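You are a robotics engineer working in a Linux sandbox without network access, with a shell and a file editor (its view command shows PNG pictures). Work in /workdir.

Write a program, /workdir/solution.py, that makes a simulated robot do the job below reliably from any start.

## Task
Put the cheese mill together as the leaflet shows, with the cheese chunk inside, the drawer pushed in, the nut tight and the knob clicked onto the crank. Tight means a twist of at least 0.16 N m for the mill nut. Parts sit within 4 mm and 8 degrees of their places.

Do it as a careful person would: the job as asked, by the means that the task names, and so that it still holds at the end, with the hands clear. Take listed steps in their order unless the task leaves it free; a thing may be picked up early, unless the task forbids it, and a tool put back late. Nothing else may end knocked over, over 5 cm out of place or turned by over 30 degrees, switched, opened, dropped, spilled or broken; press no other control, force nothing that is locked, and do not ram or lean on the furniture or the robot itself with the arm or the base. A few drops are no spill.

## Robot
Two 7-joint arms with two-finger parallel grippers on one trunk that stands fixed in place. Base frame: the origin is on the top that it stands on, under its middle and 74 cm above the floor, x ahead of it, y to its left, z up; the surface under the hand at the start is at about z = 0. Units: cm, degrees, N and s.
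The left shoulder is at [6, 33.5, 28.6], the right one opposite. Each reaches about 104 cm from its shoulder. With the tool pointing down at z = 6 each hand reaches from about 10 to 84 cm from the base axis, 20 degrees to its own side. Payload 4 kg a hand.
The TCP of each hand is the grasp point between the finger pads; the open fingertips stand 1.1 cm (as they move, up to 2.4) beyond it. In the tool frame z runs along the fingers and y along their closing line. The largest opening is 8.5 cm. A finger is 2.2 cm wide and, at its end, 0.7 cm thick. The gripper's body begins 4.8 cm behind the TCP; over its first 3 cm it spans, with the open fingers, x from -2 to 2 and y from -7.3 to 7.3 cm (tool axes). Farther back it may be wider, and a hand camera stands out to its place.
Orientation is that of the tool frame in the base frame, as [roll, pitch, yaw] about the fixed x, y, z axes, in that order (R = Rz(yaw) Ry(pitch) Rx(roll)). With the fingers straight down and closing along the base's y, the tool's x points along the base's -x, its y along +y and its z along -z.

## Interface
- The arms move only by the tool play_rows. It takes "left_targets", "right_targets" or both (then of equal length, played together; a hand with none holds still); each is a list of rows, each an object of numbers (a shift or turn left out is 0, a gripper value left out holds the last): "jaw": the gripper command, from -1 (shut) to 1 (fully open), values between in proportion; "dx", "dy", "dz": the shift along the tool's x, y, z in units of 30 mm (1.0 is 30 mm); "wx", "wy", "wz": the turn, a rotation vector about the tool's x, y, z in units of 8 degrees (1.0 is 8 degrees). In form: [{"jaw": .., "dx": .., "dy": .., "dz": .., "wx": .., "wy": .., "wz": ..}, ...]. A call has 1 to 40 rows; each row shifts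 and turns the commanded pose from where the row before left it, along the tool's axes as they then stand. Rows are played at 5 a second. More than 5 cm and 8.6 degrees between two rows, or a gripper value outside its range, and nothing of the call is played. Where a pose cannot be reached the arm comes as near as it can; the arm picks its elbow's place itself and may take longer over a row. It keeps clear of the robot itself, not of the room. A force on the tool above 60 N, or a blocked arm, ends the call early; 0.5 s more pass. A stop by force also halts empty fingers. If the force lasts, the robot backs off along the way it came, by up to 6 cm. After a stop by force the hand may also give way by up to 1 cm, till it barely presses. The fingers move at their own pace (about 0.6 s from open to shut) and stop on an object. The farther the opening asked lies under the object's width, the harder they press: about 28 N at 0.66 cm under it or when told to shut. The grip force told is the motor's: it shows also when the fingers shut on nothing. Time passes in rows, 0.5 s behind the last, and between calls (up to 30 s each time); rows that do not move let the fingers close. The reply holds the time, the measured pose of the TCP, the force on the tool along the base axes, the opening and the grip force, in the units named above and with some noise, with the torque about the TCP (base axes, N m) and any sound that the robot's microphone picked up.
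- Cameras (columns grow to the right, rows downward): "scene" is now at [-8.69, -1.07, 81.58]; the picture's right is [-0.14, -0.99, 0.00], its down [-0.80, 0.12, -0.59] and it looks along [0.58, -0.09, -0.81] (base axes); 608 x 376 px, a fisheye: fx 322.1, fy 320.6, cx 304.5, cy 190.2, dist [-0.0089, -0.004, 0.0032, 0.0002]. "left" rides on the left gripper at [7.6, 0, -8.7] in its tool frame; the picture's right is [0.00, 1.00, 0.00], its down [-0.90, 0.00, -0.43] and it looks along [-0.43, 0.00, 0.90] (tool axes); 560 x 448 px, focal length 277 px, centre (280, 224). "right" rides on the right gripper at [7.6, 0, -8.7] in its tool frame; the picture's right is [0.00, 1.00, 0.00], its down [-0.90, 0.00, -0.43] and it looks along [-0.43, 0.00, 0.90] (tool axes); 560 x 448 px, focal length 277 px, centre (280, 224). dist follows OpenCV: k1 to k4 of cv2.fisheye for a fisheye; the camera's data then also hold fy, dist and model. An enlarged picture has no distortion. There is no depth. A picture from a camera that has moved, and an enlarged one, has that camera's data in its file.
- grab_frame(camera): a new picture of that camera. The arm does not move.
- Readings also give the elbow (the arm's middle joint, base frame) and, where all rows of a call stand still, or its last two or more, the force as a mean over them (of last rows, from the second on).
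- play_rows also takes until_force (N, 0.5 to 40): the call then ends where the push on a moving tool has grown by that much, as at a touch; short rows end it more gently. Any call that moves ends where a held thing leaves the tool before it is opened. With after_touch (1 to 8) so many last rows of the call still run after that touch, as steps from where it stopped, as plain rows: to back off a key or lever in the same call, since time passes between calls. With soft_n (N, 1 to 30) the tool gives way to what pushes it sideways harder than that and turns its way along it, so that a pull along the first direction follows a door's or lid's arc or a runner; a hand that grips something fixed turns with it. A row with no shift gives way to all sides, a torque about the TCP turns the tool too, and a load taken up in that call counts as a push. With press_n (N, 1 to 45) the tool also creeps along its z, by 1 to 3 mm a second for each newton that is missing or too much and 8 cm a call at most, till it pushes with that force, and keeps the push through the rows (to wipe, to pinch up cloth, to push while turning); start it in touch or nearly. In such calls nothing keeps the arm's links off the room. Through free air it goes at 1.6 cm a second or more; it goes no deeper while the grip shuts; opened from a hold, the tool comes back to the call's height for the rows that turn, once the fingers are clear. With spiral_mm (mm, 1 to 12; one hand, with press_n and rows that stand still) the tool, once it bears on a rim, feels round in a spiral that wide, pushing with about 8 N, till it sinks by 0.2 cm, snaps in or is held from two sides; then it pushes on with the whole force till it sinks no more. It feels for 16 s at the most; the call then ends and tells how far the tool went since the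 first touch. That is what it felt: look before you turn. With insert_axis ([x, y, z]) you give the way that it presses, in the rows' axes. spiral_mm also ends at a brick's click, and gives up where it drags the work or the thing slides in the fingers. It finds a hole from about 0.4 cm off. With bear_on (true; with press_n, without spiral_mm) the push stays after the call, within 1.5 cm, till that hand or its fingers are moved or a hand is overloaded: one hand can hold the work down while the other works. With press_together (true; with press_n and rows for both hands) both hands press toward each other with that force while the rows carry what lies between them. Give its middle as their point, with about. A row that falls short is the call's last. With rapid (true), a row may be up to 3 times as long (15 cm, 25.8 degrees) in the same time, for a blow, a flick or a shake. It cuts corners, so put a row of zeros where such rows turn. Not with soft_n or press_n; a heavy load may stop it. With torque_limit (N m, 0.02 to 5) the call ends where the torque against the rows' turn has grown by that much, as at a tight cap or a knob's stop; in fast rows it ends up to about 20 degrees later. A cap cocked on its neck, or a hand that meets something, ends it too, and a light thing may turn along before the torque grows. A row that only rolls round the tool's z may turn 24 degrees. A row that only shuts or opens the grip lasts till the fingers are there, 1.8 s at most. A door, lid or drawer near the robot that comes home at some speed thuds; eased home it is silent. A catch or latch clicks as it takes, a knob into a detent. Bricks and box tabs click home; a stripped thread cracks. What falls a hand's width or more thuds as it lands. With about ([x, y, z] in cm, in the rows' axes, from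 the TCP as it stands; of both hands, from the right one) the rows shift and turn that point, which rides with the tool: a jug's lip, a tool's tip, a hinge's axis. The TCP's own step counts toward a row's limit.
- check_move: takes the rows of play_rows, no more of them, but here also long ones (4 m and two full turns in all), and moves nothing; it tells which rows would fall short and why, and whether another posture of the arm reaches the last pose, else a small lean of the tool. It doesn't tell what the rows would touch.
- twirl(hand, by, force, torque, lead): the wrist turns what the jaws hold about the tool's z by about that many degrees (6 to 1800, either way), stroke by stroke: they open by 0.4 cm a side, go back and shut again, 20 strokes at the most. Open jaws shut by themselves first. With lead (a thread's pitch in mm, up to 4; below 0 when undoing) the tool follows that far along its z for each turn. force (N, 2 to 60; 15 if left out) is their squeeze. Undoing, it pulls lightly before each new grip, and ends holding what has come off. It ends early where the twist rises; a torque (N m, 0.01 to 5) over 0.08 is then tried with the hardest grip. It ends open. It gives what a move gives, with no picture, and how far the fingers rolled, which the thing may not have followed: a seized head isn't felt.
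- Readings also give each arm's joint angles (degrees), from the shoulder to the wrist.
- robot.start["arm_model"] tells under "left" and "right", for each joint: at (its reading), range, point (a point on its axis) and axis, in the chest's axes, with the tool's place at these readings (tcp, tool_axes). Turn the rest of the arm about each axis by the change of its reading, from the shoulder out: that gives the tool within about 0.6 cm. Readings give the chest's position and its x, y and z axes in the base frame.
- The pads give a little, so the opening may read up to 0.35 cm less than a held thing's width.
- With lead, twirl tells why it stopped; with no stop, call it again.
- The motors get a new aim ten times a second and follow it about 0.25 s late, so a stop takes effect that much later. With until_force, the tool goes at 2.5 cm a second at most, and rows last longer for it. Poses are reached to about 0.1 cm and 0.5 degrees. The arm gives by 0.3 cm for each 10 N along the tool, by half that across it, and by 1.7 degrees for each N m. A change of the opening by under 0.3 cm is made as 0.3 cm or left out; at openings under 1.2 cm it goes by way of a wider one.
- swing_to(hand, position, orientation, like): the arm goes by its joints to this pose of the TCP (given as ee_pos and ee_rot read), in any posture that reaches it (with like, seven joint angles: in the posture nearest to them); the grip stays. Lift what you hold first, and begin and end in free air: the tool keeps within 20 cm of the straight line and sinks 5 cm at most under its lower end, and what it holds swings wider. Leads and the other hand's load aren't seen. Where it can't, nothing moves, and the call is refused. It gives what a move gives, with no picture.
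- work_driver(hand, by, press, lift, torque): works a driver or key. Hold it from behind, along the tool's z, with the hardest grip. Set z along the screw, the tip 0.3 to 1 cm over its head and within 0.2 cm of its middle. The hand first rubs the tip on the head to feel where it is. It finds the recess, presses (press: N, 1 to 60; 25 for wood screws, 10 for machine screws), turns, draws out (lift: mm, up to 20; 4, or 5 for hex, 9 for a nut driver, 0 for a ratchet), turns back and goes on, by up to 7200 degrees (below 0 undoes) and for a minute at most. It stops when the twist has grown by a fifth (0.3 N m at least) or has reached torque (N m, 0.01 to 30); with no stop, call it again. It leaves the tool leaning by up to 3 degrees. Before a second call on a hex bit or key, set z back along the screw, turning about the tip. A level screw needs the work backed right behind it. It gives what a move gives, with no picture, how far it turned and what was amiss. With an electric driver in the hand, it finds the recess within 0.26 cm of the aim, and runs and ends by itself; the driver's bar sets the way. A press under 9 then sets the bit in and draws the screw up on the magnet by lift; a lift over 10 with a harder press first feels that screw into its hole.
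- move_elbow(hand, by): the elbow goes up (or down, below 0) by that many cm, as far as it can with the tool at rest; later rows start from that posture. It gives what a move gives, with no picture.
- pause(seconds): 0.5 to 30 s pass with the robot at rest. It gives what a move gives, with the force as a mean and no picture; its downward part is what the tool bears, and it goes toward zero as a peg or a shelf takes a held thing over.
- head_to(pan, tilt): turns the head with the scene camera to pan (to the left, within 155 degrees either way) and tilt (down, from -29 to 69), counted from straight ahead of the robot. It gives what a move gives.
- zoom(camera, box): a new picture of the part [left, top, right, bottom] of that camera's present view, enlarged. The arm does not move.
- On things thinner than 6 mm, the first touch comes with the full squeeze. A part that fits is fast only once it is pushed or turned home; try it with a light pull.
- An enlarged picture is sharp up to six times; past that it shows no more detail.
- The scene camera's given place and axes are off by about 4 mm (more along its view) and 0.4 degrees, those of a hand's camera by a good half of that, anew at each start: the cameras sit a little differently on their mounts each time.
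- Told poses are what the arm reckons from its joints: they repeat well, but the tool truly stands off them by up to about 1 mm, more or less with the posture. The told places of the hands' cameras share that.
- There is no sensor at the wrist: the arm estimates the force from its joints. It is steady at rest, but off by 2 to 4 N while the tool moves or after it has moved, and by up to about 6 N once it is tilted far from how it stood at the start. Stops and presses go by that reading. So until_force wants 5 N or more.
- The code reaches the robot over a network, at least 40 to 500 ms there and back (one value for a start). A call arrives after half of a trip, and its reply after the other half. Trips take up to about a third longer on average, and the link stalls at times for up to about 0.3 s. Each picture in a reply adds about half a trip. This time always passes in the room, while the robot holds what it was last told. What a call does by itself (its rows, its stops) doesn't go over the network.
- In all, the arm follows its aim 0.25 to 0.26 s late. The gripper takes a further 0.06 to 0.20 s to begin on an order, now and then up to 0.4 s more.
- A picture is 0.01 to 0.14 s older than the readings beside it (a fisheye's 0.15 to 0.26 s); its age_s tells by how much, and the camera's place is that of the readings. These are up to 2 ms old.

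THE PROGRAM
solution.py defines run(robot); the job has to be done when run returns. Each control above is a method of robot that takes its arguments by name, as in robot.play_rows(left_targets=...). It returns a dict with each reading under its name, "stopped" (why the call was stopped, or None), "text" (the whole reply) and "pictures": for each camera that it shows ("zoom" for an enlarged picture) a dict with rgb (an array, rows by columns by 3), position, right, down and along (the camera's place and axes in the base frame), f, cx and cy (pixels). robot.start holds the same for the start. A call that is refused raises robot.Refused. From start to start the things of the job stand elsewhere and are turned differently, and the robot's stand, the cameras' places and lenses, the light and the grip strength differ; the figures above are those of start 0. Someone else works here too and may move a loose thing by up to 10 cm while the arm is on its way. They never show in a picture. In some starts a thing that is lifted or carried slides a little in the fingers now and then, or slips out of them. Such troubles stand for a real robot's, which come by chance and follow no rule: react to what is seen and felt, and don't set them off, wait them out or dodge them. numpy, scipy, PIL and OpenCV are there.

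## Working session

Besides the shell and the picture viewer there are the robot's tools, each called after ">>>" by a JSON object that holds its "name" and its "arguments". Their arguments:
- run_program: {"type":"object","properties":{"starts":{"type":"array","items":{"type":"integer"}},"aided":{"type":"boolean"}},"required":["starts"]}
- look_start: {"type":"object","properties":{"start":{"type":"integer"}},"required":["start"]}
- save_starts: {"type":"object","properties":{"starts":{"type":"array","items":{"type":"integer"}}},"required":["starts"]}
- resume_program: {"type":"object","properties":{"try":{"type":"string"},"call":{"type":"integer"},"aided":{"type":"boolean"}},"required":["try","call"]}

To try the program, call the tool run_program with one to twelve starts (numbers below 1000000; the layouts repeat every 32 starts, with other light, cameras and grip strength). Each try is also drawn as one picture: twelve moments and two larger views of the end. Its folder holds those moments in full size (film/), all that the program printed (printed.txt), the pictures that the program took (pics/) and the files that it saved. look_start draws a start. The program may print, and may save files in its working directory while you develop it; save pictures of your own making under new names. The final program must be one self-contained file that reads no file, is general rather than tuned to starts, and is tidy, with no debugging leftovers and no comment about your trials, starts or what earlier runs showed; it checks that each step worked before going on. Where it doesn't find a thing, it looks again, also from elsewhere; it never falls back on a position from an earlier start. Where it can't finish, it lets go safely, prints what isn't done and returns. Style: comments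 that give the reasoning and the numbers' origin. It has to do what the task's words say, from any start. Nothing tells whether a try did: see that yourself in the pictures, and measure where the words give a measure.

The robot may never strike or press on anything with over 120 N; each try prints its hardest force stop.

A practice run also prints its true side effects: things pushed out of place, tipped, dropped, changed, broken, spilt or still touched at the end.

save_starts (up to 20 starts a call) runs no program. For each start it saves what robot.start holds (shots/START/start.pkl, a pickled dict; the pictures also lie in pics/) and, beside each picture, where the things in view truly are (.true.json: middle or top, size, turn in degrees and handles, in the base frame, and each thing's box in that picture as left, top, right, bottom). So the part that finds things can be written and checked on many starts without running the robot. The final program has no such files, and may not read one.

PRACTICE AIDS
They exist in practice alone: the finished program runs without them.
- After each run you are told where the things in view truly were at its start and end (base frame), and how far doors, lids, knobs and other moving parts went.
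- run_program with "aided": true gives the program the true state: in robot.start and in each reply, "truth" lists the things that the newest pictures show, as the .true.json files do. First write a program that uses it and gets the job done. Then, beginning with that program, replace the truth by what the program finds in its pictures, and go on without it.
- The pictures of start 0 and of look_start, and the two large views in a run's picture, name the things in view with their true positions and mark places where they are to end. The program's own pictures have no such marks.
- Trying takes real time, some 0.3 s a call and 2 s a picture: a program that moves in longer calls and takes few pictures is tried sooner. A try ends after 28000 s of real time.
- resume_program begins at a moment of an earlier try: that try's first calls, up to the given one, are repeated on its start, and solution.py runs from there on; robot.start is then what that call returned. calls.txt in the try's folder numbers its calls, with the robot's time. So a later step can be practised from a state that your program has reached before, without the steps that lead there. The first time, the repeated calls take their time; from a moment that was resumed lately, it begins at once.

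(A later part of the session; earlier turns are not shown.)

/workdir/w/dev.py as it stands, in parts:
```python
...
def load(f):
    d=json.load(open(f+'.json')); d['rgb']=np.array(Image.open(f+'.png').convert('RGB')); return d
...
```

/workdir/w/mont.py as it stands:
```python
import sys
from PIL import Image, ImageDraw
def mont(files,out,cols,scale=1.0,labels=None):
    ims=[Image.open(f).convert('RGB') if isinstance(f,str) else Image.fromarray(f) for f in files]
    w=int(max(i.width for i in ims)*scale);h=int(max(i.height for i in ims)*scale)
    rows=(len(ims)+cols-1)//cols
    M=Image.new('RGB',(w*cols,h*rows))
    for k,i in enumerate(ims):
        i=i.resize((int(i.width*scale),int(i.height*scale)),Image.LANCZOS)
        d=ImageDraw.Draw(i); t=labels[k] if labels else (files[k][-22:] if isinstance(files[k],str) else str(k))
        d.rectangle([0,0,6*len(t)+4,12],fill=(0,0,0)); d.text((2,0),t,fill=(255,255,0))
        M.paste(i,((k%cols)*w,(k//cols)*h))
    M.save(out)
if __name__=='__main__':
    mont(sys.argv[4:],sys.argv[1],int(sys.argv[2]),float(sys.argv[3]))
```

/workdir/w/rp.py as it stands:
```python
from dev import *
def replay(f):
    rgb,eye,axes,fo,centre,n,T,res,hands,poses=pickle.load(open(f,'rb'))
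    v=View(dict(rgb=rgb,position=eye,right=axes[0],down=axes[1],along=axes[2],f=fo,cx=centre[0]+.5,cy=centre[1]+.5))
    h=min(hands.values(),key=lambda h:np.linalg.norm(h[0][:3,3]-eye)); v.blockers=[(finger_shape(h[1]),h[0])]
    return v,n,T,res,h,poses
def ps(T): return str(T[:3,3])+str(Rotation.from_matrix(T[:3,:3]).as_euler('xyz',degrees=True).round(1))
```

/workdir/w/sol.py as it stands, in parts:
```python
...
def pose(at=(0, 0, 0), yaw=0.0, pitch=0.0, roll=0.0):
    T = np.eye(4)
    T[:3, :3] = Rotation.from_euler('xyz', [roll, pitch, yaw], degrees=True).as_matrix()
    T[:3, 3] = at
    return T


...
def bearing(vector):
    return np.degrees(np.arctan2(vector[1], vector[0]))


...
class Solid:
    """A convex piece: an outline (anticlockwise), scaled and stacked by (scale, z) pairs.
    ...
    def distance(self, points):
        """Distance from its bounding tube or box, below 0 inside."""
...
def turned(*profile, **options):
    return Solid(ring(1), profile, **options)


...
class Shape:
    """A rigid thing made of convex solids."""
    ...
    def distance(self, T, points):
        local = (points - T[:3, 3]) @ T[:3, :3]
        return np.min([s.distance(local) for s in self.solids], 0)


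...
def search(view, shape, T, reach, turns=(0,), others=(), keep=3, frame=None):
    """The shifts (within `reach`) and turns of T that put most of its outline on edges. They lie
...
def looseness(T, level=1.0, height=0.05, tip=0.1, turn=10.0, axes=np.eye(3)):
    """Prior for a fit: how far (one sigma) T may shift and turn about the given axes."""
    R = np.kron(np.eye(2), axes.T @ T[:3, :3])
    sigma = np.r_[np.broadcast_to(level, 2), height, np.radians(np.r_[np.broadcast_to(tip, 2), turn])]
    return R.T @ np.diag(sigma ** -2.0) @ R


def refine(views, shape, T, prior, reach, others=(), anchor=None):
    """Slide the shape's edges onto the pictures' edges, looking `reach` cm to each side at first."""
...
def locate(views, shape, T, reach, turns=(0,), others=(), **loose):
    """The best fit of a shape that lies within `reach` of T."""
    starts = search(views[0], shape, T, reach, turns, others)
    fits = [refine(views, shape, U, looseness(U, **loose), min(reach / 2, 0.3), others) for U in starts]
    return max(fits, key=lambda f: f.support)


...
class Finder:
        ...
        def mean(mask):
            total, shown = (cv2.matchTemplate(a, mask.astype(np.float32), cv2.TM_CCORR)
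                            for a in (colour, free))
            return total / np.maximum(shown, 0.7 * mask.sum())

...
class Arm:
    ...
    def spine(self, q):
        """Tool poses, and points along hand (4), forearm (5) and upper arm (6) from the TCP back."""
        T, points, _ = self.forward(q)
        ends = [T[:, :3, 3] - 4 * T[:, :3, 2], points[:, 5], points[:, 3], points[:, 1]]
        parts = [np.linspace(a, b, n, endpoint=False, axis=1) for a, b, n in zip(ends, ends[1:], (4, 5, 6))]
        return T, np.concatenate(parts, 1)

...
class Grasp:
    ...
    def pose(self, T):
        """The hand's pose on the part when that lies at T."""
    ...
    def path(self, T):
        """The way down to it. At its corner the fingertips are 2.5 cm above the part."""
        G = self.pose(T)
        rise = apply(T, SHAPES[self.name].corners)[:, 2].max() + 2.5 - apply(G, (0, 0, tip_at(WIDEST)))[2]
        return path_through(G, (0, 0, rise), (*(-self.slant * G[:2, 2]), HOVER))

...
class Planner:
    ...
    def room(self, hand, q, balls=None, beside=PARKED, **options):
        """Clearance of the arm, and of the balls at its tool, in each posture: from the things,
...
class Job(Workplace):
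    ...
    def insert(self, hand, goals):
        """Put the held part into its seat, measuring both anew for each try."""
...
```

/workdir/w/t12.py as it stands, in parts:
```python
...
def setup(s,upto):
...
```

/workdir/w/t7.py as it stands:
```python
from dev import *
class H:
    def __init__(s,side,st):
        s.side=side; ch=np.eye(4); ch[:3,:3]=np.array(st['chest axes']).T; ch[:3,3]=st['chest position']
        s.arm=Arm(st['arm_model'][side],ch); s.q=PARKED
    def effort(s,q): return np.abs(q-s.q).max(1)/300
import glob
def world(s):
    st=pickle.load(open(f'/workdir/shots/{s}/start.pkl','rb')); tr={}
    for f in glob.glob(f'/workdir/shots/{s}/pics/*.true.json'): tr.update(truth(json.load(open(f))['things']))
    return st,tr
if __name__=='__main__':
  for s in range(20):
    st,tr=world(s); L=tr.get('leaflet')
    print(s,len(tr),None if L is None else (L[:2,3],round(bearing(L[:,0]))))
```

```bash
cd /workdir; cat > w/lg.sh <<'E'
# usage: lg.sh run_dir_suffix [pattern to start from] [max lines]; V=1 shows calls too
d=$(ls -d /workdir/runs/*$1 | tail -1)
sed -n "/${2:-.}/,\$p" $d/log.txt | grep -v -E '^ +(File|~|\^|try:|return|self\.|for |raise|hand\.|if |\(self|reply|r=|\.\.\.)|^Traceback| watch ' | { if [ -z "$V" ]; then grep -v -E '^#.*(\] |o[0-9.]+ )$'; else cat; fi; } | sed -E 's/-0\.0+( |\])/0\1/g; s/ 0\.0+( |\])/ 0\1/g' | cut -c1-${W:-150} | head -${3:-200}
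E
for s in 1 2 19; do echo "--- $s"; sh w/lg.sh 018_start$s . 40; done
```

```text
--- 1
   fit1 find_furniture mill sup 0.65 seen 1.00 [33.19 4.56 0.01] [0.0 0 -179.9] moved [-0.59 -0.05 0] 0.3deg
   fit2 find_furniture mill sup 0.60 seen 1.00 [33.74 4.61 0.01] [0.0 0 -90.3] moved [-0.04 0 0.01] 0.8deg
   fit3 find_furniture mill sup 0.58 seen 1.00 [33.76 4.61 0.01] [0 0 -0.2] moved [-0.02 0 0.01] 0.6deg
   fit4 find_furniture mill sup 0.61 seen 1.00 [33.76 4.61 0.01] [0 0 89.9] moved [-0.02 0 0.01] 0.6deg
   fit5 find_furniture leaflet sup 0.67 seen 1.00 [54.01 2.95 0.09] [0 0 179.5] moved [1.07 -0.31 0.06] 0.7deg
   fit6 measure_leaflet leaflet sup 0.87 seen 0.97 [52.07 4.02 0.05] [-0.1 0 179.3] moved [-1.94 1.07 -0.04] 0.2deg err[0.72 -0.02 0.05]
== drawer at call 12 cpu 18
> fit drawer
> take drawer right w5.75 tilt 0 slant 0 seat True
> calibrate right
   fit7 calibrate mill sup 0.86 seen 1.00 [33.21 5.28 0.65] [-0.1 -0.1 -179.8] moved [0.02 0.72 0.64] 0.2deg
   fit8 calibrate mill sup 0.87 seen 1.00 [32.69 5.23 0.66] [0.1 -0.2 -179.8] moved [-0.50 0.67 0.66] 0.2deg
   fit9 calibrate mill sup 0.88 seen 1.00 [32.74 4.69 0.66] [0.1 -0.1 -179.9] moved [-0.45 0.13 0.65] 0.1deg
   mount [0.25 -0.05 0.68 0.02 0.07 0.01] mill [32.98 4.99 0.01] [0 -0.1 -179.8]
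   fit13 inspect drawer sup 0.56 seen 1.00 [13.22 -0.59 -0.06] [0.0 0 26.6] moved [0.01 0 -0.01] 0.1deg err[0.03 -0.03 -0.07]
   fit14 inspect drawer sup 0.08 seen 1.00 [13.77 -1.24 -0.06] [0.0 0 35.8] moved [0.55 -0.66 0] 9.2deg err[-0.10 -5.95 -0.07]
< False
> take drawer right w5.75 tilt 0 slant 0 seat True
   fit18 inspect drawer sup 0.56 seen 1.00 [13.82 4.86 -0.10] [0.0 0 24.3] moved [0.06 -0.03 -0.03] 0.4deg err[0.04 -0.02 -0.11]
< False
> take drawer right w5.75 tilt 0 slant 0 seat True
   fit22 inspect drawer sup 0.67 seen 1.00 [13.82 4.90 -0.11] [0.0 0 24.4] moved [0.05 0.02 0] 0.1deg err[0.04 0.02 -0.11]
   fit23 inspect drawer sup 0.55 seen 1.00 [13.52 4.75 -0.14] [0.0 0 24.4] moved [-0.30 -0.15 -0.03] 0.0deg err[-0.25 -0.13 -0.14]
> insert right 
   fit24 see_seat mill sup 1.00 seen 0.03 [33.02 5.02 0.01] [0 -0.1 -179.8] moved [0.04 0.03 0] 0.0deg
   fit25 fit_held drawer sup 0.32 seen 0.82 [23.39 4.91 2.83] [-0.3 -0.3 -179.9] moved [-0.02 -0.03 0] 0.3deg
   fit26 <genexpr> drawer sup 0.37 seen 0.82 [23.26 4.90 2.88] [0 -1.6 -179.7] moved [-0.15 -0.04 0.05] 1.3deg
   fit27 <genexpr> drawer sup 0.64 seen 0.94 [22.87 4.93 2.23] [0.3 -10.8 -180.0] moved [0.11 0 0.07] 1.6deg
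   fit28 <genexpr> drawer sup 0.61 seen 0.86 [22.97 4.95 2.34] [-0.2 -7.9 -179.6] moved [-0.29 0.01 0.11] 1.6deg
   fit29 <genexpr> drawer sup 0.44 seen 0.92 [22.96 4.94 1.83] [0.0 -12.7 -179.4] moved [0.05 0 -0.03] 0.4deg
#54 t127 r 24r {'until_force': 7} [21.77 5.00 4.43] [179.9 10.3 -179.6] F[1 0 1] o5.8 stopped in row 6 (right hand): the force on the tool changed by 
drawer left [-4.26  0.03  0.02]
   fit30 fit_held drawer sup 0.53 seen 0.87 [24.37 5.00 1.05] [0.3 -0.1 179.5] moved [-0.10 -0.01 0.02] 0.5deg
   fit31 <genexpr> drawer sup 0.63 seen 0.96 [24.31 5.04 1.17] [0.2 0.4 -180.0] moved [-0.15 0.03 0.13] 0.5deg
   fit32 <genexpr> drawer sup 0.65 seen 0.96 [24.30 5.05 1.17] [0.2 0.3 -180.0] moved [-0.06 0.03 0.04] 0.5deg
   fit33 <genexpr> drawer sup 0.53 seen 0.86 [24.67 4.99 0.37] [1.1 -3.5 179.3] moved [-0.09 -0.03 -0.22] 3.4deg
   fit34 <genexpr> drawer sup 0.42 seen 0.87 [24.12 5.01 0.46] [0.5 -6.8 179.7] moved [-0.16 0 0.15] 0.7deg
   fit35 see_seat mill sup 0.59 seen 0.08 [32.77 5.08 -0.01] [0 -0.1 -179.8] moved [-0.21 0.09 -0.03] 0.0deg
   fit36 fit_held drawer sup 0.58 seen 0.94 [23.42 4.93 2.82] [0.0 0.2 -179.8] moved [-0.01 -0.01 -0.01] 0.4deg
   fit37 <genexpr> drawer sup 0.60 seen 0.94 [23.47 4.93 2.79] [0 0.4 -179.9] moved [0.04 0 -0.04] 0.6deg
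--- 2
   fit1 find_furniture mill sup 0.89 seen 1.00 [32.15 0.40 0.01] [0.0 0 -179.7] moved [0 0 0.01] 0.0deg
   fit2 find_furniture mill sup 0.64 seen 1.00 [32.18 0.41 0] [0 0 -89.6] moved [0.03 0 0] 0.0deg
   fit3 find_furniture mill sup 0.70 seen 1.00 [32.17 0.41 0.01] [0 0 0.4] moved [0.02 0 0.00] 0.1deg
   fit4 find_furniture mill sup 0.61 seen 1.00 [32.17 0.41 0.01] [0.0 0 90.2] moved [0.02 0 0] 0.1deg
   fit5 find_furniture leaflet sup 0.77 seen 1.00 [48.54 9.03 0.06] [0.0 -0.1 179.5] moved [-0.02 0.02 0.04] 0.1deg
   fit6 measure_leaflet leaflet sup 0.59 seen 0.90 [50.07 8.06 0.11] [0.0 -0.1 -180.0] moved [1.53 -0.97 0.05] 0.5deg err[0.95 -0.33 0.09]
== drawer at call 11 cpu 17
> fit drawer
> take drawer left w5.75 tilt 20 slant 0 seat True
> calibrate left
   fit7 calibrate mill sup 0.88 seen 1.00 [33.02 -0.09 0.05] [0.2 0 179.9] moved [0.87 -0.49 0.04] 0.5deg
   fit8 calibrate mill sup 0.92 seen 1.00 [33.07 0.02 0] [0.0 0 179.8] moved [0.93 -0.39 -0.01] 0.5deg
   fit9 calibrate mill sup 0.91 seen 1.00 [32.98 0.12 0.03] [0 0 180.0] moved [0.83 -0.29 0.02] 0.4deg
   mount [0.01 0.02 0.05 -0.09 0 0] mill [32.99 0.02 0] [0.0 -0.1 179.9]
   fit12 inspect drawer sup 0.84 seen 1.00 [23.30 38.84 -0.05] [0.0 0 -10.9] moved [0.02 0.05 0.01] 0.4deg err[0 0.04 -0.05]
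   fit13 inspect drawer sup 0.72 seen 1.00 [23.27 38.87 -0.10] [0.0 0 -10.9] moved [-0.03 0.03 -0.06] 0.0deg err[-0.03 0.08 -0.11]
> insert left 
   fit14 see_seat mill sup 0.87 seen 0.43 [32.96 -0.01 -0.07] [0.0 0 179.9] moved [-0.03 -0.02 -0.07] 0.1deg
   fit15 fit_held drawer sup 0.64 seen 0.94 [22.69 0.49 2.78] [0.0 0 -179.1] moved [-0.04 0.04 -0.04] 0.6deg
   fit16 <genexpr> drawer sup 0.68 seen 0.97 [22.63 0.48 2.70] [0.4 -2.2 -179.7] moved [-0.11 0.03 -0.11] 2.4deg
   fit17 <genexpr> drawer sup 0.75 seen 0.94 [22.60 0.46 2.65] [0.2 -3.3 -179.9] moved [0.10 0.01 -0.07] 2.5deg
   fit18 <genexpr> drawer sup 0.54 seen 0.96 [21.79 0.34 1.07] [-0.7 -5.0 -179.8] moved [-0.01 -0.10 -0.11] 1.1deg
   fit19 <genexpr> drawer sup 0.59 seen 0.93 [22.13 0.43 1.74] [0.8 -4.4 -178.9] moved [0.15 -0.01 0.17] 1.8deg
#41 t90 l 24r {'until_force': 7} [21.25 0.33 4.02] [-180.0 -23.8 0.4] F[-1 1 -0] o5.8 stopped in row 9 (left hand): the force on the tool changed by a
drawer left [-3.58  0.02  0.01]
   fit20 fit_held drawer sup 0.67 seen 0.94 [24.25 0.35 0.95] [0.1 0.1 -179.9] moved [0.00 -0.01 0] 0.1deg
   fit21 <genexpr> drawer sup 0.66 seen 0.94 [24.25 0.35 0.95] [0.1 0 -179.9] moved [0.00 -0.01 0] 0.1deg
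   fit22 <genexpr> drawer sup 0.67 seen 0.94 [24.25 0.35 0.95] [0.1 0 -179.9] moved [0.05 -0.01 0.03] 0.1deg
   fit23 <genexpr> drawer sup 0.57 seen 0.93 [23.59 0.36 -0.09] [0.1 3.2 -179.6] moved [0.04 0 0.10] 3.2deg
   fit24 <genexpr> drawer sup 0.72 seen 0.94 [24.07 0.36 0.59] [0.2 -0.8 -179.6] moved [0.19 0.01 0.26] 5.1deg
   fit25 see_seat mill sup 0.86 seen 0.40 [32.95 -0.01 -0.06] [0.0 0 179.9] moved [-0.04 -0.03 -0.06] 0.0deg
   fit26 fit_held drawer sup 0.71 seen 0.94 [22.68 0.38 2.76] [0.1 0.1 -180.0] moved [-0.01 -0.01 -0.02] 0.1deg
   fit27 <genexpr> drawer sup 0.66 seen 0.94 [22.70 0.40 2.78] [0.1 0.6 -179.8] moved [0.00 0.02 0] 0.6deg
   fit28 <genexpr> drawer sup 0.72 seen 0.94 [22.68 0.38 2.75] [0.0 0.2 -180.0] moved [0.04 0 0] 0.2deg
   fit29 <genexpr> drawer sup 0.52 seen 0.96 [21.84 0.34 1.10] [0 -4.8 -179.5] moved [-0.04 -0.04 -0.20] 1.2deg
   fit30 <genexpr> drawer sup 0.77 seen 0.94 [22.52 0.39 2.41] [0.2 -0.4 -179.4] moved [0.19 0.01 0.25] 5.5deg
#49 t98 l 24r {'until_force': 7} [21.27 0.33 4.13] [-179.9 -23.6 0.5] F[-1 1 0] o5.8 stopped in row 9 (left hand): the force on the tool changed by as
drawer left [-3.55  0.01  0.08]
   fit31 fit_held drawer sup 0.70 seen 0.94 [24.28 0.33 1.04] [0 -0.1 -179.8] moved [0.03 -0.02 0.01] 0.1deg
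   fit32 <genexpr> drawer sup 0.69 seen 0.94 [24.28 0.34 1.04] [-0.2 -0.2 -179.8] moved [0.03 -0.01 0.01] 0.2deg
--- 19
   fit1 find_furniture mill sup 0.89 seen 1.00 [49.41 -3.64 0] [0.0 0 90.0] moved [0 0 0] 0.0deg
   fit2 find_furniture mill sup 0.64 seen 1.00 [49.42 -3.64 0] [0.0 0 180.0] moved [0.01 0 0] 0.0deg
   fit3 find_furniture mill sup 0.76 seen 1.00 [49.41 -3.64 0] [0 0 -90.0] moved [0.00 0 0] 0.0deg
   fit4 find_furniture mill sup 0.62 seen 1.00 [48.95 -3.64 0] [0 0 -0.2] moved [-0.46 0 0] 0.2deg
   fit5 find_furniture leaflet sup 0.77 seen 1.00 [43.72 -22.20 -0.01] [0 0 89.1] moved [-0.08 0.01 -0.01] 0.1deg
   fit6 measure_leaflet leaflet sup 0.84 seen 0.91 [43.07 -22.79 -0.01] [-0.1 -0.1 90.1] moved [-0.65 -0.58 0] 1.0deg err[-0.93 -1.35 -0.02]
== drawer at call 11 cpu 17
> fit drawer
> take drawer left w5.75 tilt 0 slant 0 seat True
> calibrate left
   fit7 calibrate mill sup 0.85 seen 1.00 [49.90 -3.16 -0.14] [-0.1 0 90.2] moved [0.49 0.48 -0.14] 0.2deg
   fit8 calibrate mill sup 0.89 seen 1.00 [50.21 -3.12 -0.16] [-0.1 -0.2 90.2] moved [0.80 0.52 -0.16] 0.3deg
   fit9 calibrate mill sup 0.88 seen 1.00 [50.17 -2.82 -0.14] [0.1 -0.2 90.3] moved [0.76 0.82 -0.15] 0.3deg
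   mount [-0.16 0.17 -0.06 -0.08 0.04 0.04] mill [50.04 -2.99 0] [0 -0.1 90.2]
   fit11 inspect drawer sup 0.55 seen 1.00 [64.24 7.03 -0.07] [0 0 -68.6] moved [0.01 -0.02 -0.02] 0.1deg err[0.01 -0.02 -0.08]
< False
> search_for drawer
> take drawer left w5.75 tilt 0 slant 0 seat True
   fit13 inspect drawer sup 0.54 seen 1.00 [64.38 6.73 -0.06] [0 0 -68.6] moved [0.13 -0.32 -0.01] 0.1deg err[0.15 -0.31 -0.06]
< False
> search_for drawer
> take drawer left w5.75 tilt 0 slant 0 seat True
   fit15 inspect drawer sup 0.53 seen 1.00 [64.25 7.04 -0.08] [0 0 -68.7] moved [0.01 -0.03 -0.02] 0.0deg err[0.02 -0.01 -0.08]
< False
> search_for drawer
> take drawer left w5.75 tilt 0 slant 0 seat True
   fit17 inspect drawer sup 0.56 seen 1.00 [64.37 6.73 -0.07] [0 0 -68.7] moved [0.12 -0.32 -0.01] 0.1deg err[0.13 -0.31 -0.07]
   fit18 inspect drawer sup 0.50 seen 1.00 [64.18 7.25 -0.11] [0.0 0 -68.4] moved [-0.18 0.52 -0.04] 0.3deg err[-0.04 0.21 -0.11]
< False
> take drawer left w5.75 tilt 0 slant 0 seat True
   fit20 inspect drawer sup 0.56 seen 1.00 [64.22 7.03 -0.09] [0 0 -68.6] moved [0.01 -0.04 -0.02] 0.0deg err[-0.01 -0.02 -0.09]
   fit21 inspect drawer sup 0.49 seen 1.00 [64.22 7.07 -0.15] [0 0 -68.7] moved [0.00 0.04 -0.06] 0.1deg err[-0.02 0.03 -0.16]
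< False
> take drawer left w5.75 tilt 0 slant 0 seat True
   fit23 inspect drawer sup 0.61 seen 1.00 [64.27 7.03 -0.11] [0 0 -68.7] moved [0.01 -0.06 -0.02] 0.0deg err[0.04 -0.02 -0.11]
   fit24 inspect drawer sup 0.51 seen 1.00 [64.13 7.29 -0.16] [0 0 -68.6] moved [-0.14 0.27 -0.05] 0.1deg err[-0.10 0.25 -0.16]
< False
> take drawer left w5.75 tilt 0 slant 0 seat True
   fit26 inspect drawer sup 0.52 seen 1.00 [64.37 6.78 -0.11] [0 0 -68.6] moved [0.11 -0.31 0] 0.1deg err[0.14 -0.27 -0.12]
< False
```

```bash
cd /workdir/runs; python3 ../w/mont.py /tmp/m.png 3 1 018_start19/fit018_*.jpg 018_start19/fit013_*.jpg 018_start1/fit027_*.jpg 018_start1/fit024_*.jpg 018_start2/fit014_*.jpg 018_start2/fit020_*.jpg
```

```text
(no output)
```

View /tmp/m.png

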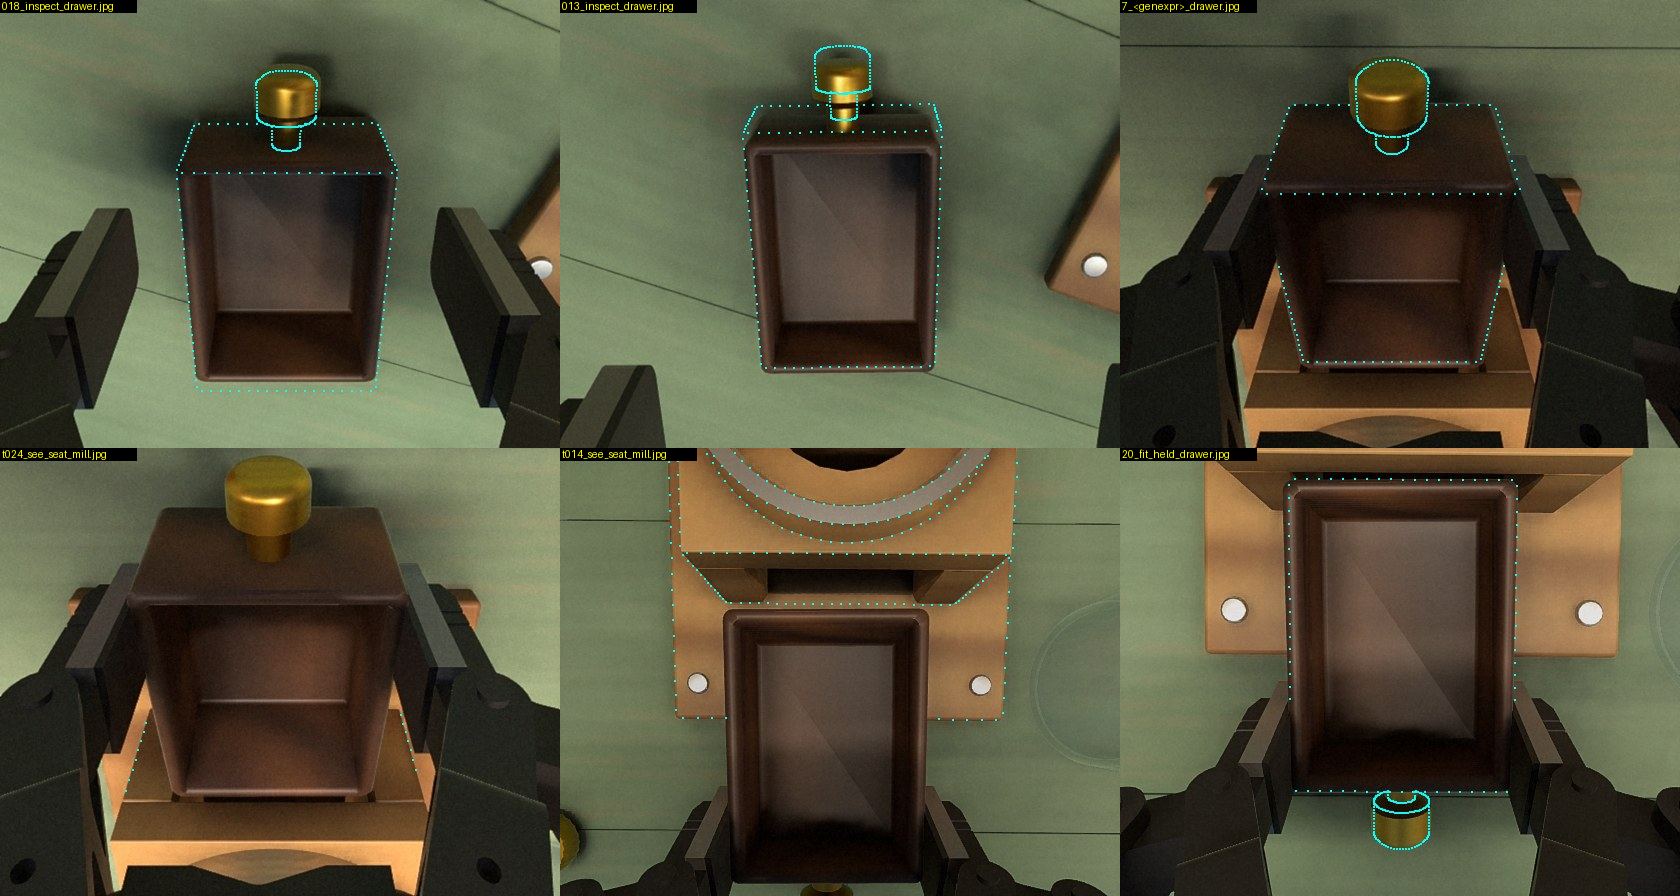

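```bash
cd /workdir/w; cat > opt.py <<'E'
from rp import *
import glob,re,os
def collect(name,pat,runs='0*',minsup=0):
    out=[]
    for j in sorted(glob.glob(f'/workdir/runs/{runs}/fit*_{name}.jpg')):
        if re.search(pat,os.path.basename(j)):
            f=os.path.dirname(j)+'/'+os.path.basename(j).split('_')[0]+'.pkl'
            if os.path.exists(f): out.append((j[14:],)+replay(f))
    return out
def descend(mk,p,steps,data,rounds=3,loose=None):
    """data: list of [view,T,others]"""
    def score(p,keep=False):
        sh=mk(**p); F=[refine([v],sh,T,looseness(T,**(loose or dict(height=.03))),0.15,o) for v,T,o in data]
        if keep:
            for d,f in zip(data,F): d[1]=f.pose
        return np.mean([f.support for f in F]),F
    best,_=score(p,True)
    for r in range(rounds):
        for k,s in steps.items():
            for d in (s,-s):
                ok=False
                while True:
                    q=dict(p); q[k]=round(p[k]+d/(1+(r==rounds-1)),3); sc,_=score(q)
                    if sc>best+.001: best,p,ok=sc,q,True
                    else: break
                if ok: break
        best,F=score(p,True); print(round(best,3),p,flush=True)
    print(np.array([f.support for f in F])); return p
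E
cat > /tmp/o1.py <<'E'
import sys; sys.path.insert(0,'/workdir/w')
from opt import *
def mk(L,W,H,b,r,x0,x1,n,z,c):
    o=[(-L+b,-W),(L-b,-W),(L,-W+b),(L,W-b),(L-b,W),(-L+b,W),(-L,W-b),(-L,-W+b)]; s=1-b/3.4
    return Shape(Solid(o,[(s,0),(1,b),(1,H-b),(s,H)]),turned((n,4),(n,x0),at=pose((0,0,z),pitch=90)),
      turned((n,x0-c),(r,x0),(r,x1-.15),(r-.15,x1),at=pose((0,0,z),pitch=90)))
p=dict(L=4,W=2.9,H=3.4,b=.14,r=.9,x0=5.0,x1=6,n=.45,z=1.7,c=.2)
D=collect('drawer','inspect','01*'); data=[]
for j,v,n,T,res,h,P in D:
    T=pose((*res[:2,3],0),bearing(res[:,0])); f=locate([v],mk(**p),T,.6,(0,))
    if f.support>.45: data.append([v,f.pose,[]])
print(len(D),len(data)); data=data[::2]
descend(mk,p,dict(L=.04,W=.04,H=.06,b=.04,r=.03,x0=.08,x1=.06,n=.04,z=.06,c=.1),data)
E
OMP_NUM_THREADS=1 python3 /tmp/o1.py; sh lg.sh 018_start9 '== drawer' 300 | grep -v -E 'genexpr|calibrate'
```

```text
26 20
0.885 {'L': 3.92, 'W': 2.9, 'H': 3.34, 'b': 0.14, 'r': 0.87, 'x0': 5.0, 'x1': 5.94, 'n': 0.49, 'z': 1.64, 'c': 0.3}
0.884 {'L': 3.92, 'W': 2.9, 'H': 3.34, 'b': 0.14, 'r': 0.87, 'x0': 5.0, 'x1': 5.94, 'n': 0.49, 'z': 1.64, 'c': 0.3}
0.893 {'L': 3.92, 'W': 2.9, 'H': 3.34, 'b': 0.14, 'r': 0.87, 'x0': 5.0, 'x1': 5.97, 'n': 0.49, 'z': 1.64, 'c': 0.3}
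[0.9  0.92 0.85 0.87 0.85 0.91 0.92 0.91 0.95 0.85]
== drawer at call 11 cpu 18
> fit drawer
> take disc left w1.6 tilt 0 slant 0 seat False
   mount [0.16 0.17 0.01 -0.32 0.09 0.02] mill [59.94 -3.02 0] [0.0 -0.1 89.9]
   fit11 inspect disc sup 0.88 seen 1.00 [64.45 16.77 -0.07] [0 0 -5.6] moved [-0.01 0.02 -0.07] 5.4deg err[-0.05 -0.03 -0.07]
   fit12 inspect disc sup 0.84 seen 0.92 [64.39 16.76 -0.12] [0.0 0 -4.5] moved [-0.05 -0.01 -0.05] 1.1deg err[-0.11 -0.04 -0.12]
> set_down left 
   fit13 fit_held disc sup 0.87 seen 0.73 [68.78 21.90 14.01] [0.2 0.2 -0.2] moved [-0.01 -0.07 0] 0.3deg
   fit18 fit_held disc sup 0.83 seen 0.72 [68.84 21.89 1.41] [0.3 0.3 -0.2] moved [0.03 0.01 -0.04] 0.1deg
> take drawer left w5.75 tilt 0 slant 0 seat True
   fit24 inspect drawer sup 0.54 seen 1.00 [47.86 16.13 -0.06] [0.0 0 0.2] moved [-0.01 0 -0.01] 0.0deg err[-0.12 -0.06 -0.06]
< False
> search_for drawer
> take drawer left w5.75 tilt 20 slant 0 seat True
   fit28 inspect drawer sup 0.82 seen 1.00 [47.89 16.14 -0.07] [0.0 0 0.1] moved [-0.01 0 -0.03] 0.1deg err[-0.09 -0.06 -0.08]
   fit29 inspect drawer sup 0.67 seen 1.00 [47.96 16.12 -0.16] [0.0 0 0.1] moved [0.07 -0.03 -0.08] 0.0deg err[-0.03 -0.08 -0.16]
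> insert left 
   fit30 see_seat mill sup 0.89 seen 0.43 [59.92 -2.98 -0.06] [0.0 -0.1 89.9] moved [-0.02 0.04 -0.06] 0.0deg
   fit31 fit_held drawer sup 0.73 seen 0.94 [59.90 6.41 2.74] [0.1 -0.2 89.6] moved [-0.05 -0.08 -0.01] 0.2deg
drawer left [-0.01  0.09 -0.03]
> push    
#79 t173 l 40r {'until_force': 10} [60.05 6.89 4.29] [-179.7 -0.9 -90.4] F[-0 1 1] o0.0 stopped in row 24 (left hand): the force on the tool changed b
push left [-0.12 -3.12 -0.04]
   fit36 check drawer sup 0.23 seen 0.47 [59.32 -3.12 1.00] [0.0 0.2 89.8] moved [-0.62 -0.65 0] 0.3deg err[-0.67 -2.70 -0.01]
check drawer 0.23 0.47 [-0.62 -0.65  0.  ] 0.3
== disc at call 82 cpu 26
> fit disc
> take disc left w1.6 tilt 45 slant 0 seat True
   fit40 inspect disc sup 0.90 seen 0.88 [68.80 21.90 -0.04] [0 0 -2.6] moved [-0.01 -0.01 -0.05] 2.5deg err[-0.10 -0.10 -0.04]
   fit41 inspect disc sup 0.93 seen 0.82 [68.84 21.91 -0.08] [0 0 0.0] moved [0.04 0.01 -0.04] 2.7deg err[-0.06 -0.09 -0.08]
> insert left 
   fit42 see_seat spindle sup 0.98 seen 0.76 [59.93 -3.08 0] [0.0 -0.1 89.9] moved [-0.02 -0.06 0.01] 0.0deg
   fit43 fit_held disc sup 0.98 seen 0.67 [59.83 -3.10 18.72] [-0.1 0.2 -15.2] moved [-0.04 0.05 -0.02] 0.2deg
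disc left [ 0.02 -0.02 -0.05]
   fit48 check disc sup 0.90 seen 0.62 [59.94 -3.16 5.66] [0.2 0 89.6] moved [-0.01 -0.13 -0.14] 0.4deg err[-0.06 -0.06 -0.14]
check disc 0.9 0.62 [-0.01 -0.13 -0.14] 0.4
== cheese at call 112 cpu 28
> fit cheese
> take cheese left w4.1 tilt 35 slant 0 seat True
   fit52 inspect cheese sup 0.85 seen 1.00 [81.53 2.07 0.01] [0.0 0 116.2] moved [-0.04 0.06 0.01] 0.1deg err[-0.07 -0.03 0.01]
   fit53 inspect cheese sup 1.00 seen 1.00 [81.52 2.09 0.02] [0 0 116.2] moved [-0.01 0.02 0.01] 0.0deg err[-0.08 -0.01 0.02]
> insert left 
   fit54 see_seat spindle sup 0.86 seen 1.00 [59.97 -3.01 0.01] [0.1 -0.1 89.9] moved [0.03 0.02 0.01] 0.0deg
   fit55 fit_held cheese sup 0.80 seen 0.97 [57.94 -3.00 18.80] [0 0.1 179.4] moved [-0.04 -0.03 0] 0.5deg
cheese left [-0.05 -0.08 -0.09]
   fit60 check cheese sup 0.97 seen 1.00 [58.07 -3.07 6.18] [0 0.1 -179.6] moved [0.13 -0.04 0.23] 0.5deg err[-0.03 0.03 0.18]
check cheese 0.97 1.0 [ 0.13 -0.04  0.23] 0.5
== barrel at call 139 cpu 29
> fit barrel
> take barrel left w7.4 tilt 45 slant 0 seat True
   fit62 inspect barrel sup 0.62 seen 1.00 [90.79 0.40 -0.07] [0.0 0 2.8] moved [0.04 0 -0.05] 0.9deg err[0 -0.10 -0.07]
   fit63 inspect barrel sup 0.71 seen 0.94 [90.79 0.38 -0.14] [0.0 0 3.8] moved [0 -0.02 -0.08] 1.1deg err[-0.01 -0.12 -0.14]
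> insert left 
   fit64 see_seat spindle sup 0.84 seen 1.00 [59.92 -3.06 0.01] [0.0 -0.1 89.9] moved [-0.02 -0.04 0.01] 0.0deg
   fit65 fit_held barrel sup 0.80 seen 0.85 [59.91 -3.08 18.69] [0.2 0.1 -60.5] moved [-0.06 -0.04 -0.03] 0.4deg
barrel left [-0.06  0.02 -0.06]
   fit70 check barrel sup 0.82 seen 0.60 [59.95 -3.15 5.82] [-0.5 0.9 90.0] moved [0.00 -0.12 -0.13] 1.1deg err[-0.08 -0.09 -0.18]
check barrel 0.82 0.6 [ 0.   -0.12 -0.13] 1.1
== plate at call 169 cpu 30
> fit plate
> take plate left w1.5 tilt 20 slant 0 seat True
   fit73 inspect plate sup 0.84 seen 0.99 [42.88 -15.68 -0.04] [0.0 0 -10.6] moved [0 0 -0.04] 7.7deg err[-0.02 -0.08 -0.04]
   fit74 inspect plate sup 0.95 seen 0.90 [42.85 -15.66 -0.08] [0.0 0 -11.1] moved [-0.03 0.03 -0.03] 0.5deg err[-0.05 -0.06 -0.08]
> insert left 
#182 t342 l swing_to  [46.92 -11.61 21.73] [180.0 -20.2 -81.8] F[-1 -1 1] o0.0 q[31 35 -17 80 -4 50 40] heard: thud | stopped (left hand): the held th
!! Trouble in insert : the plate slipped out of the fingers
> search_for plate
> take plate left w1.5 tilt 20 slant 0 seat True
   fit77 inspect plate sup 0.84 seen 0.99 [45.66 -17.95 -0.04] [0.0 0 42.3] moved [0 0.04 -0.04] 15.2deg err[-0.04 -0.05 -0.04]
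< False
> take plate left w1.5 tilt 20 slant 0 seat True
   fit80 inspect plate sup 0.90 seen 1.00 [45.66 -17.93 -0.06] [0.0 0 41.4] moved [0.00 0 -0.02] 5.9deg err[-0.04 -0.03 -0.06]
   fit81 inspect plate sup 0.97 seen 0.90 [45.67 -17.90 -0.09] [0.0 0 41.8] moved [0.01 0.03 -0.03] 0.5deg err[-0.03 0 -0.09]
> insert left 
   fit82 see_seat spindle sup 0.89 seen 1.00 [59.93 -3.01 0.01] [0.0 -0.1 89.9] moved [-0.01 0.01 0.01] 0.0deg
   fit83 fit_held plate sup 0.93 seen 0.69 [59.84 -3.06 18.71] [0.1 -0.3 59.9] moved [-0.01 -0.05 -0.02] 0.1deg
plate left [-0.05  0.03 -0.01]
   fit88 check plate sup 0.92 seen 0.90 [59.89 -3.01 9.27] [-0.1 -1.1 179.8] moved [-0.06 0.03 -0.08] 1.0deg err[-0.05 -0.01 -0.13]
check plate 0.92 0.9 [-0.06  0.03 -0.08] 1.0
== lid at call 221 cpu 34
> fit lid
> take lid left w4.78 tilt 35 slant 0 seat True
   fit90 inspect lid sup 1.00 seen 1.00 [68.26 -13.87 0.07] [0.0 0 2.0] moved [0.01 0 0.06] 1.7deg err[-0.04 0.03 0.07]
   fit91 inspect lid sup 0.94 seen 0.97 [68.27 -13.90 0.02] [0.0 0 2.1] moved [0.01 -0.03 -0.06] 0.1deg err[-0.03 0 0.02]
> insert left 
   fit92 see_seat plate sup 0.66 seen 0.28 [59.87 -3.01 9.35] [-0.1 0 156.9] moved [-0.07 0.02 0] 23.0deg
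   fit93 fit_held lid sup 0.95 seen 0.80 [59.87 -3.07 18.66] [0.2 -0.1 -8.2] moved [-0.03 -0.05 -0.06] 0.1deg
lid left [-0.02 -0.12  0.01]
   fit98 check lid sup 0.96 seen 0.99 [59.84 -3.09 12.47] [0.0 0 89.7] moved [-0.10 -0.05 0.11] 0.3deg err[-0.06 0.01 0.07]
check lid 0.96 0.99 [-0.1  -0.05  0.11] 0.3
== crank at call 247 cpu 36
> fit crank
> take crank right w2.9 tilt 0 slant 0 seat True
   mount [0.23 -0.07 0.11 -0.27 0 -0.06] mill [59.96 -2.87 0] [0.1 -0.2 90.2]
   fit105 inspect crank sup 0.69 seen 1.00 [24.69 11.79 -0.02] [0 0 -2.9] moved [-0.01 -0.02 -0.02] 0.1deg err[-0.22 0.12 0.03]
   fit106 inspect crank sup 0.67 seen 1.00 [24.66 11.79 -0.06] [0 0 -2.8] moved [-0.03 0 -0.03] 0.2deg err[-0.25 0.13 -0.01]
#268 t479 r 3r  [24.68 11.81 5.43] [-180.0 0.2 162.5] F[1 1 -2] o0.0 stopped in row 3 (right hand): the held thing left the tool; the commanded pose i
!! Trouble in take : the crank slipped out of the fingers
> search_for crank
#271 t486 r swing_to  [42.11 -22.00 61.76] [169.0 -44.8 31.2] F[-5 2 -3] o0.0 q[13 -17 -3 80 -1 72 11] the right upper arm leant on something, up to 2
!! Trouble in search_for : the right arm did not end its swing: stopped (right hand): the arm was blocked; the commanded pose is now the measured one
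!! Trouble in fit : the right arm did not end its swing: stopped (right hand): the arm was blocked; the commanded pose is now the measured one
    hand = self.move(name)
sol.Trouble: the right arm did not end its swing: stopped (right hand): the arm was blocked; the commanded pose is now the measured one
```

```bash
cd /workdir; V=1 W=420 sh w/lg.sh 018_start9 'fit crank' 40 | grep -E '^#' | cut -c1-420; ls runs/018_start9/film
```

```text
#248 t442 r jaw1.00  [37.30 -28.47 69.13] [180.0 -54.9 7.9] F[-6 2 -3] o8.52 
#249 t446 l swing_to  [37.23 28.52 69.18] [179.8 -55.1 -8.1] F[-0 -4 -1] o6.12 q[8 -25 0 75 -0 75 0] 
#250 t450 r swing_to  [59.96 -3.00 24.27] [-180.0 -0.1 -0.1] F[1 -1 0] o8.52 q[40 48 30 49 -22 88 -18] 
#251 t451 r 1r  [59.97 -3.03 24.43] [-179.9 -0.1 -0.1] F[1 -0 -0] o8.52 
#253 t456 r 18r  [59.98 -3.09 24.46] [179.8 0.2 90.3] F[1 1 1] o8.52 
#255 t461 r 18r  [59.91 -3.08 24.24] [179.8 0.2 179.9] F[-1 0 -1] o8.52 
#257 t463 r jaw-0.01  [59.89 -3.06 24.24] [179.8 0.2 179.8] F[-0 1 -1] o4.24 
#258 t466 r swing_to  [25.12 11.04 16.48] [-179.9 0.2 162.5] F[1 1 -1] o4.2 q[67 31 1 92 -0 57 96] 
#261 t469 r 1r  [24.71 11.76 16.41] [-179.8 0.2 161.9] F[0 -0 0] o4.2 
#262 t471 r 6r  [24.65 11.80 5.41] [-179.9 0.2 162.0] F[1 1 1] o4.24 
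#264 t472 r 1r  [24.64 11.74 4.82] [-179.9 0.2 162.0] F[1 0 1] o4.2 
#265 t475 r 7r {'until_force': 9} [24.67 11.89 2.43] [-179.9 0.2 162.0] F[-1 0 -0] o4.24 
#266 t476 r 1r  [24.68 11.78 2.45] [-179.9 0.2 162.0] F[1 1 -0] o4.2 
#267 t477 r jaw-1.00  [24.68 11.80 2.47] [-179.9 0.2 162.5] F[2 1 0] o3.0 
#268 t479 r 3r  [24.68 11.81 5.43] [-180.0 0.2 162.5] F[1 1 -2] o0.0 stopped in row 3 (right hand): the held thing left the tool; the commanded pose is now the measured one
#269 t480 r 3r  [24.67 11.86 10.41] [-179.9 0.2 162.5] F[0 -0 0] o0.0 
#270 t483 r swing_to  [31.91 2.02 23.42] [177.6 -8.3 107.9] F[-0 2 -2] o0.0 q[36 18 -17 101 -0 55 56] 
#271 t486 r swing_to  [42.11 -22.00 61.76] [169.0 -44.8 31.2] F[-5 2 -3] o0.0 q[13 -17 -3 80 -1 72 11] the right upper arm leant on something, up to 20 N | stops so far: 1 | stopped (right hand): the arm was blocked; the commanded pose is now the measured one
00_0s.png
01_48s.png
02_64s.png
03_88s.png
04_115s.png
05_143s.png
06_184s.png
07_219s.png
08_275s.png
09_347s.png
10_406s.png
11_487s.png
```

View /workdir/runs/018_start9/film.png

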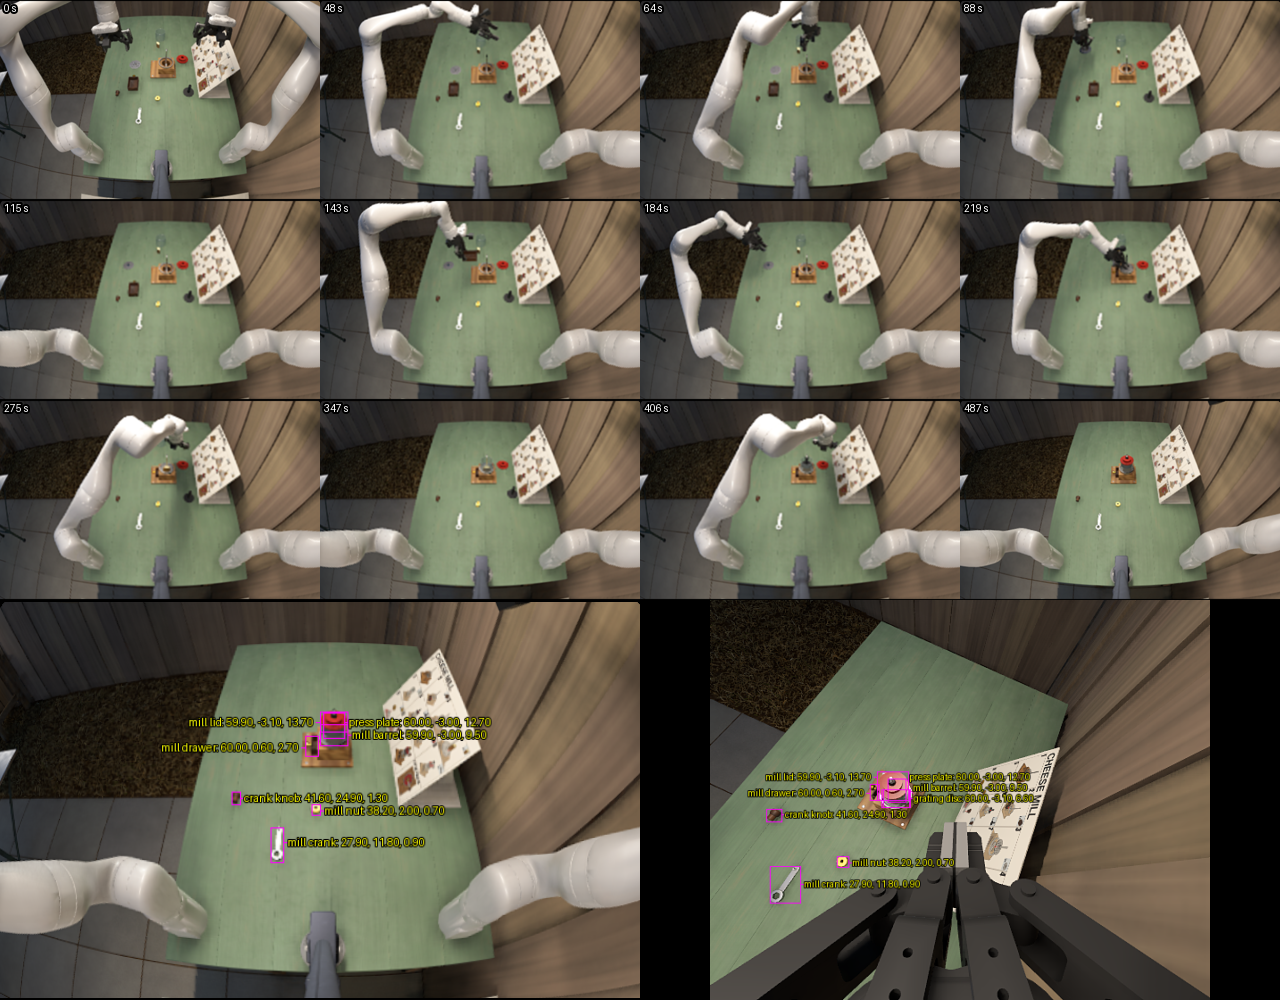

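```bash
cd /workdir/w; cat > /tmp/c.py <<'E'
import sys; sys.path.insert(0,'/workdir/w')
from t12 import *
st=pickle.load(open('/workdir/runs/018_start9/state_crank.pkl','rb')); W,sc=setup(9,'crank'); h=W.hands[1]
print(st['poses']['wall'][:2,3],bearing(st['poses']['wall'][:,0])); sc.poses['wall']=st['poses']['wall']
for q in ([13,-17,-3,80,-1,72,11],PARKED,[0,-25,7,75,0,75,0],[0,0,0,75,0,75,0]):
    q=np.array([q],float); T,sp=h.arm.spine(q); print(q[0],T[0,:3,3],'elbow',sp[0,9],'wall dist',sc.shapes['wall'].distance(sc.poses['wall'],sp[0]).min().round(2),W.planner.room(h,q))
for s in (8,9,10,11,16,18,19): W,sc=setup(s,'crank'); T=sc.poses['wall']; print(s,T[:2,3],round(bearing(T[:,0]),1),sc.shapes['wall'].distance(T,np.array([[6,-33.5,30.]])))
E
python3 /tmp/c.py; cd ../runs; python3 ../w/mont.py /tmp/m.png 3 1 018_start9/fit092_*.jpg 018_start9/fit098_*.jpg 018_start9/fit106_*.jpg
```

```text
[ 60.73 -44.23] -90.26878356933595
[ 13. -17.  -3.  80.  -1.  72.  11.] [ 41.8  -21.63  61.14] elbow [ -5.9  -36.29  68.79] wall dist 7.62 [-0.88]
[  8. -25.   0.  75.   0.  75.   0.] [ 37.32 -28.47  69.15] elbow [-11.54 -36.    66.7 ] wall dist 7.89 [-0.61]
[  0. -25.   7.  75.   0.  75.   0.] [ 37.48 -38.46  69.07] elbow [-11.72 -33.54  66.73] wall dist 5.88 [-1.09]
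[ 0.  0.  0. 75.  0. 75.  0.] [ 51.83 -32.87  51.97] elbow [  6.   -33.53  70.64] wall dist 10.44 [1.94]
8 [ 59.8  -42.68] -89.8 [9.41]
9 [ 60.72 -44.33] -90.2 [10.64]
10 [ 59.12 -41.89] -89.8 [8.61]
11 [ 60.03 -43.18] -90.3 [9.42]
16 [ 58.97 -43.84] -90.1 [10.25]
18 [ 60.68 -42.85] -89.8 [9.57]
19 [ 49.11 -43.57] -90.1 [9.97]
```

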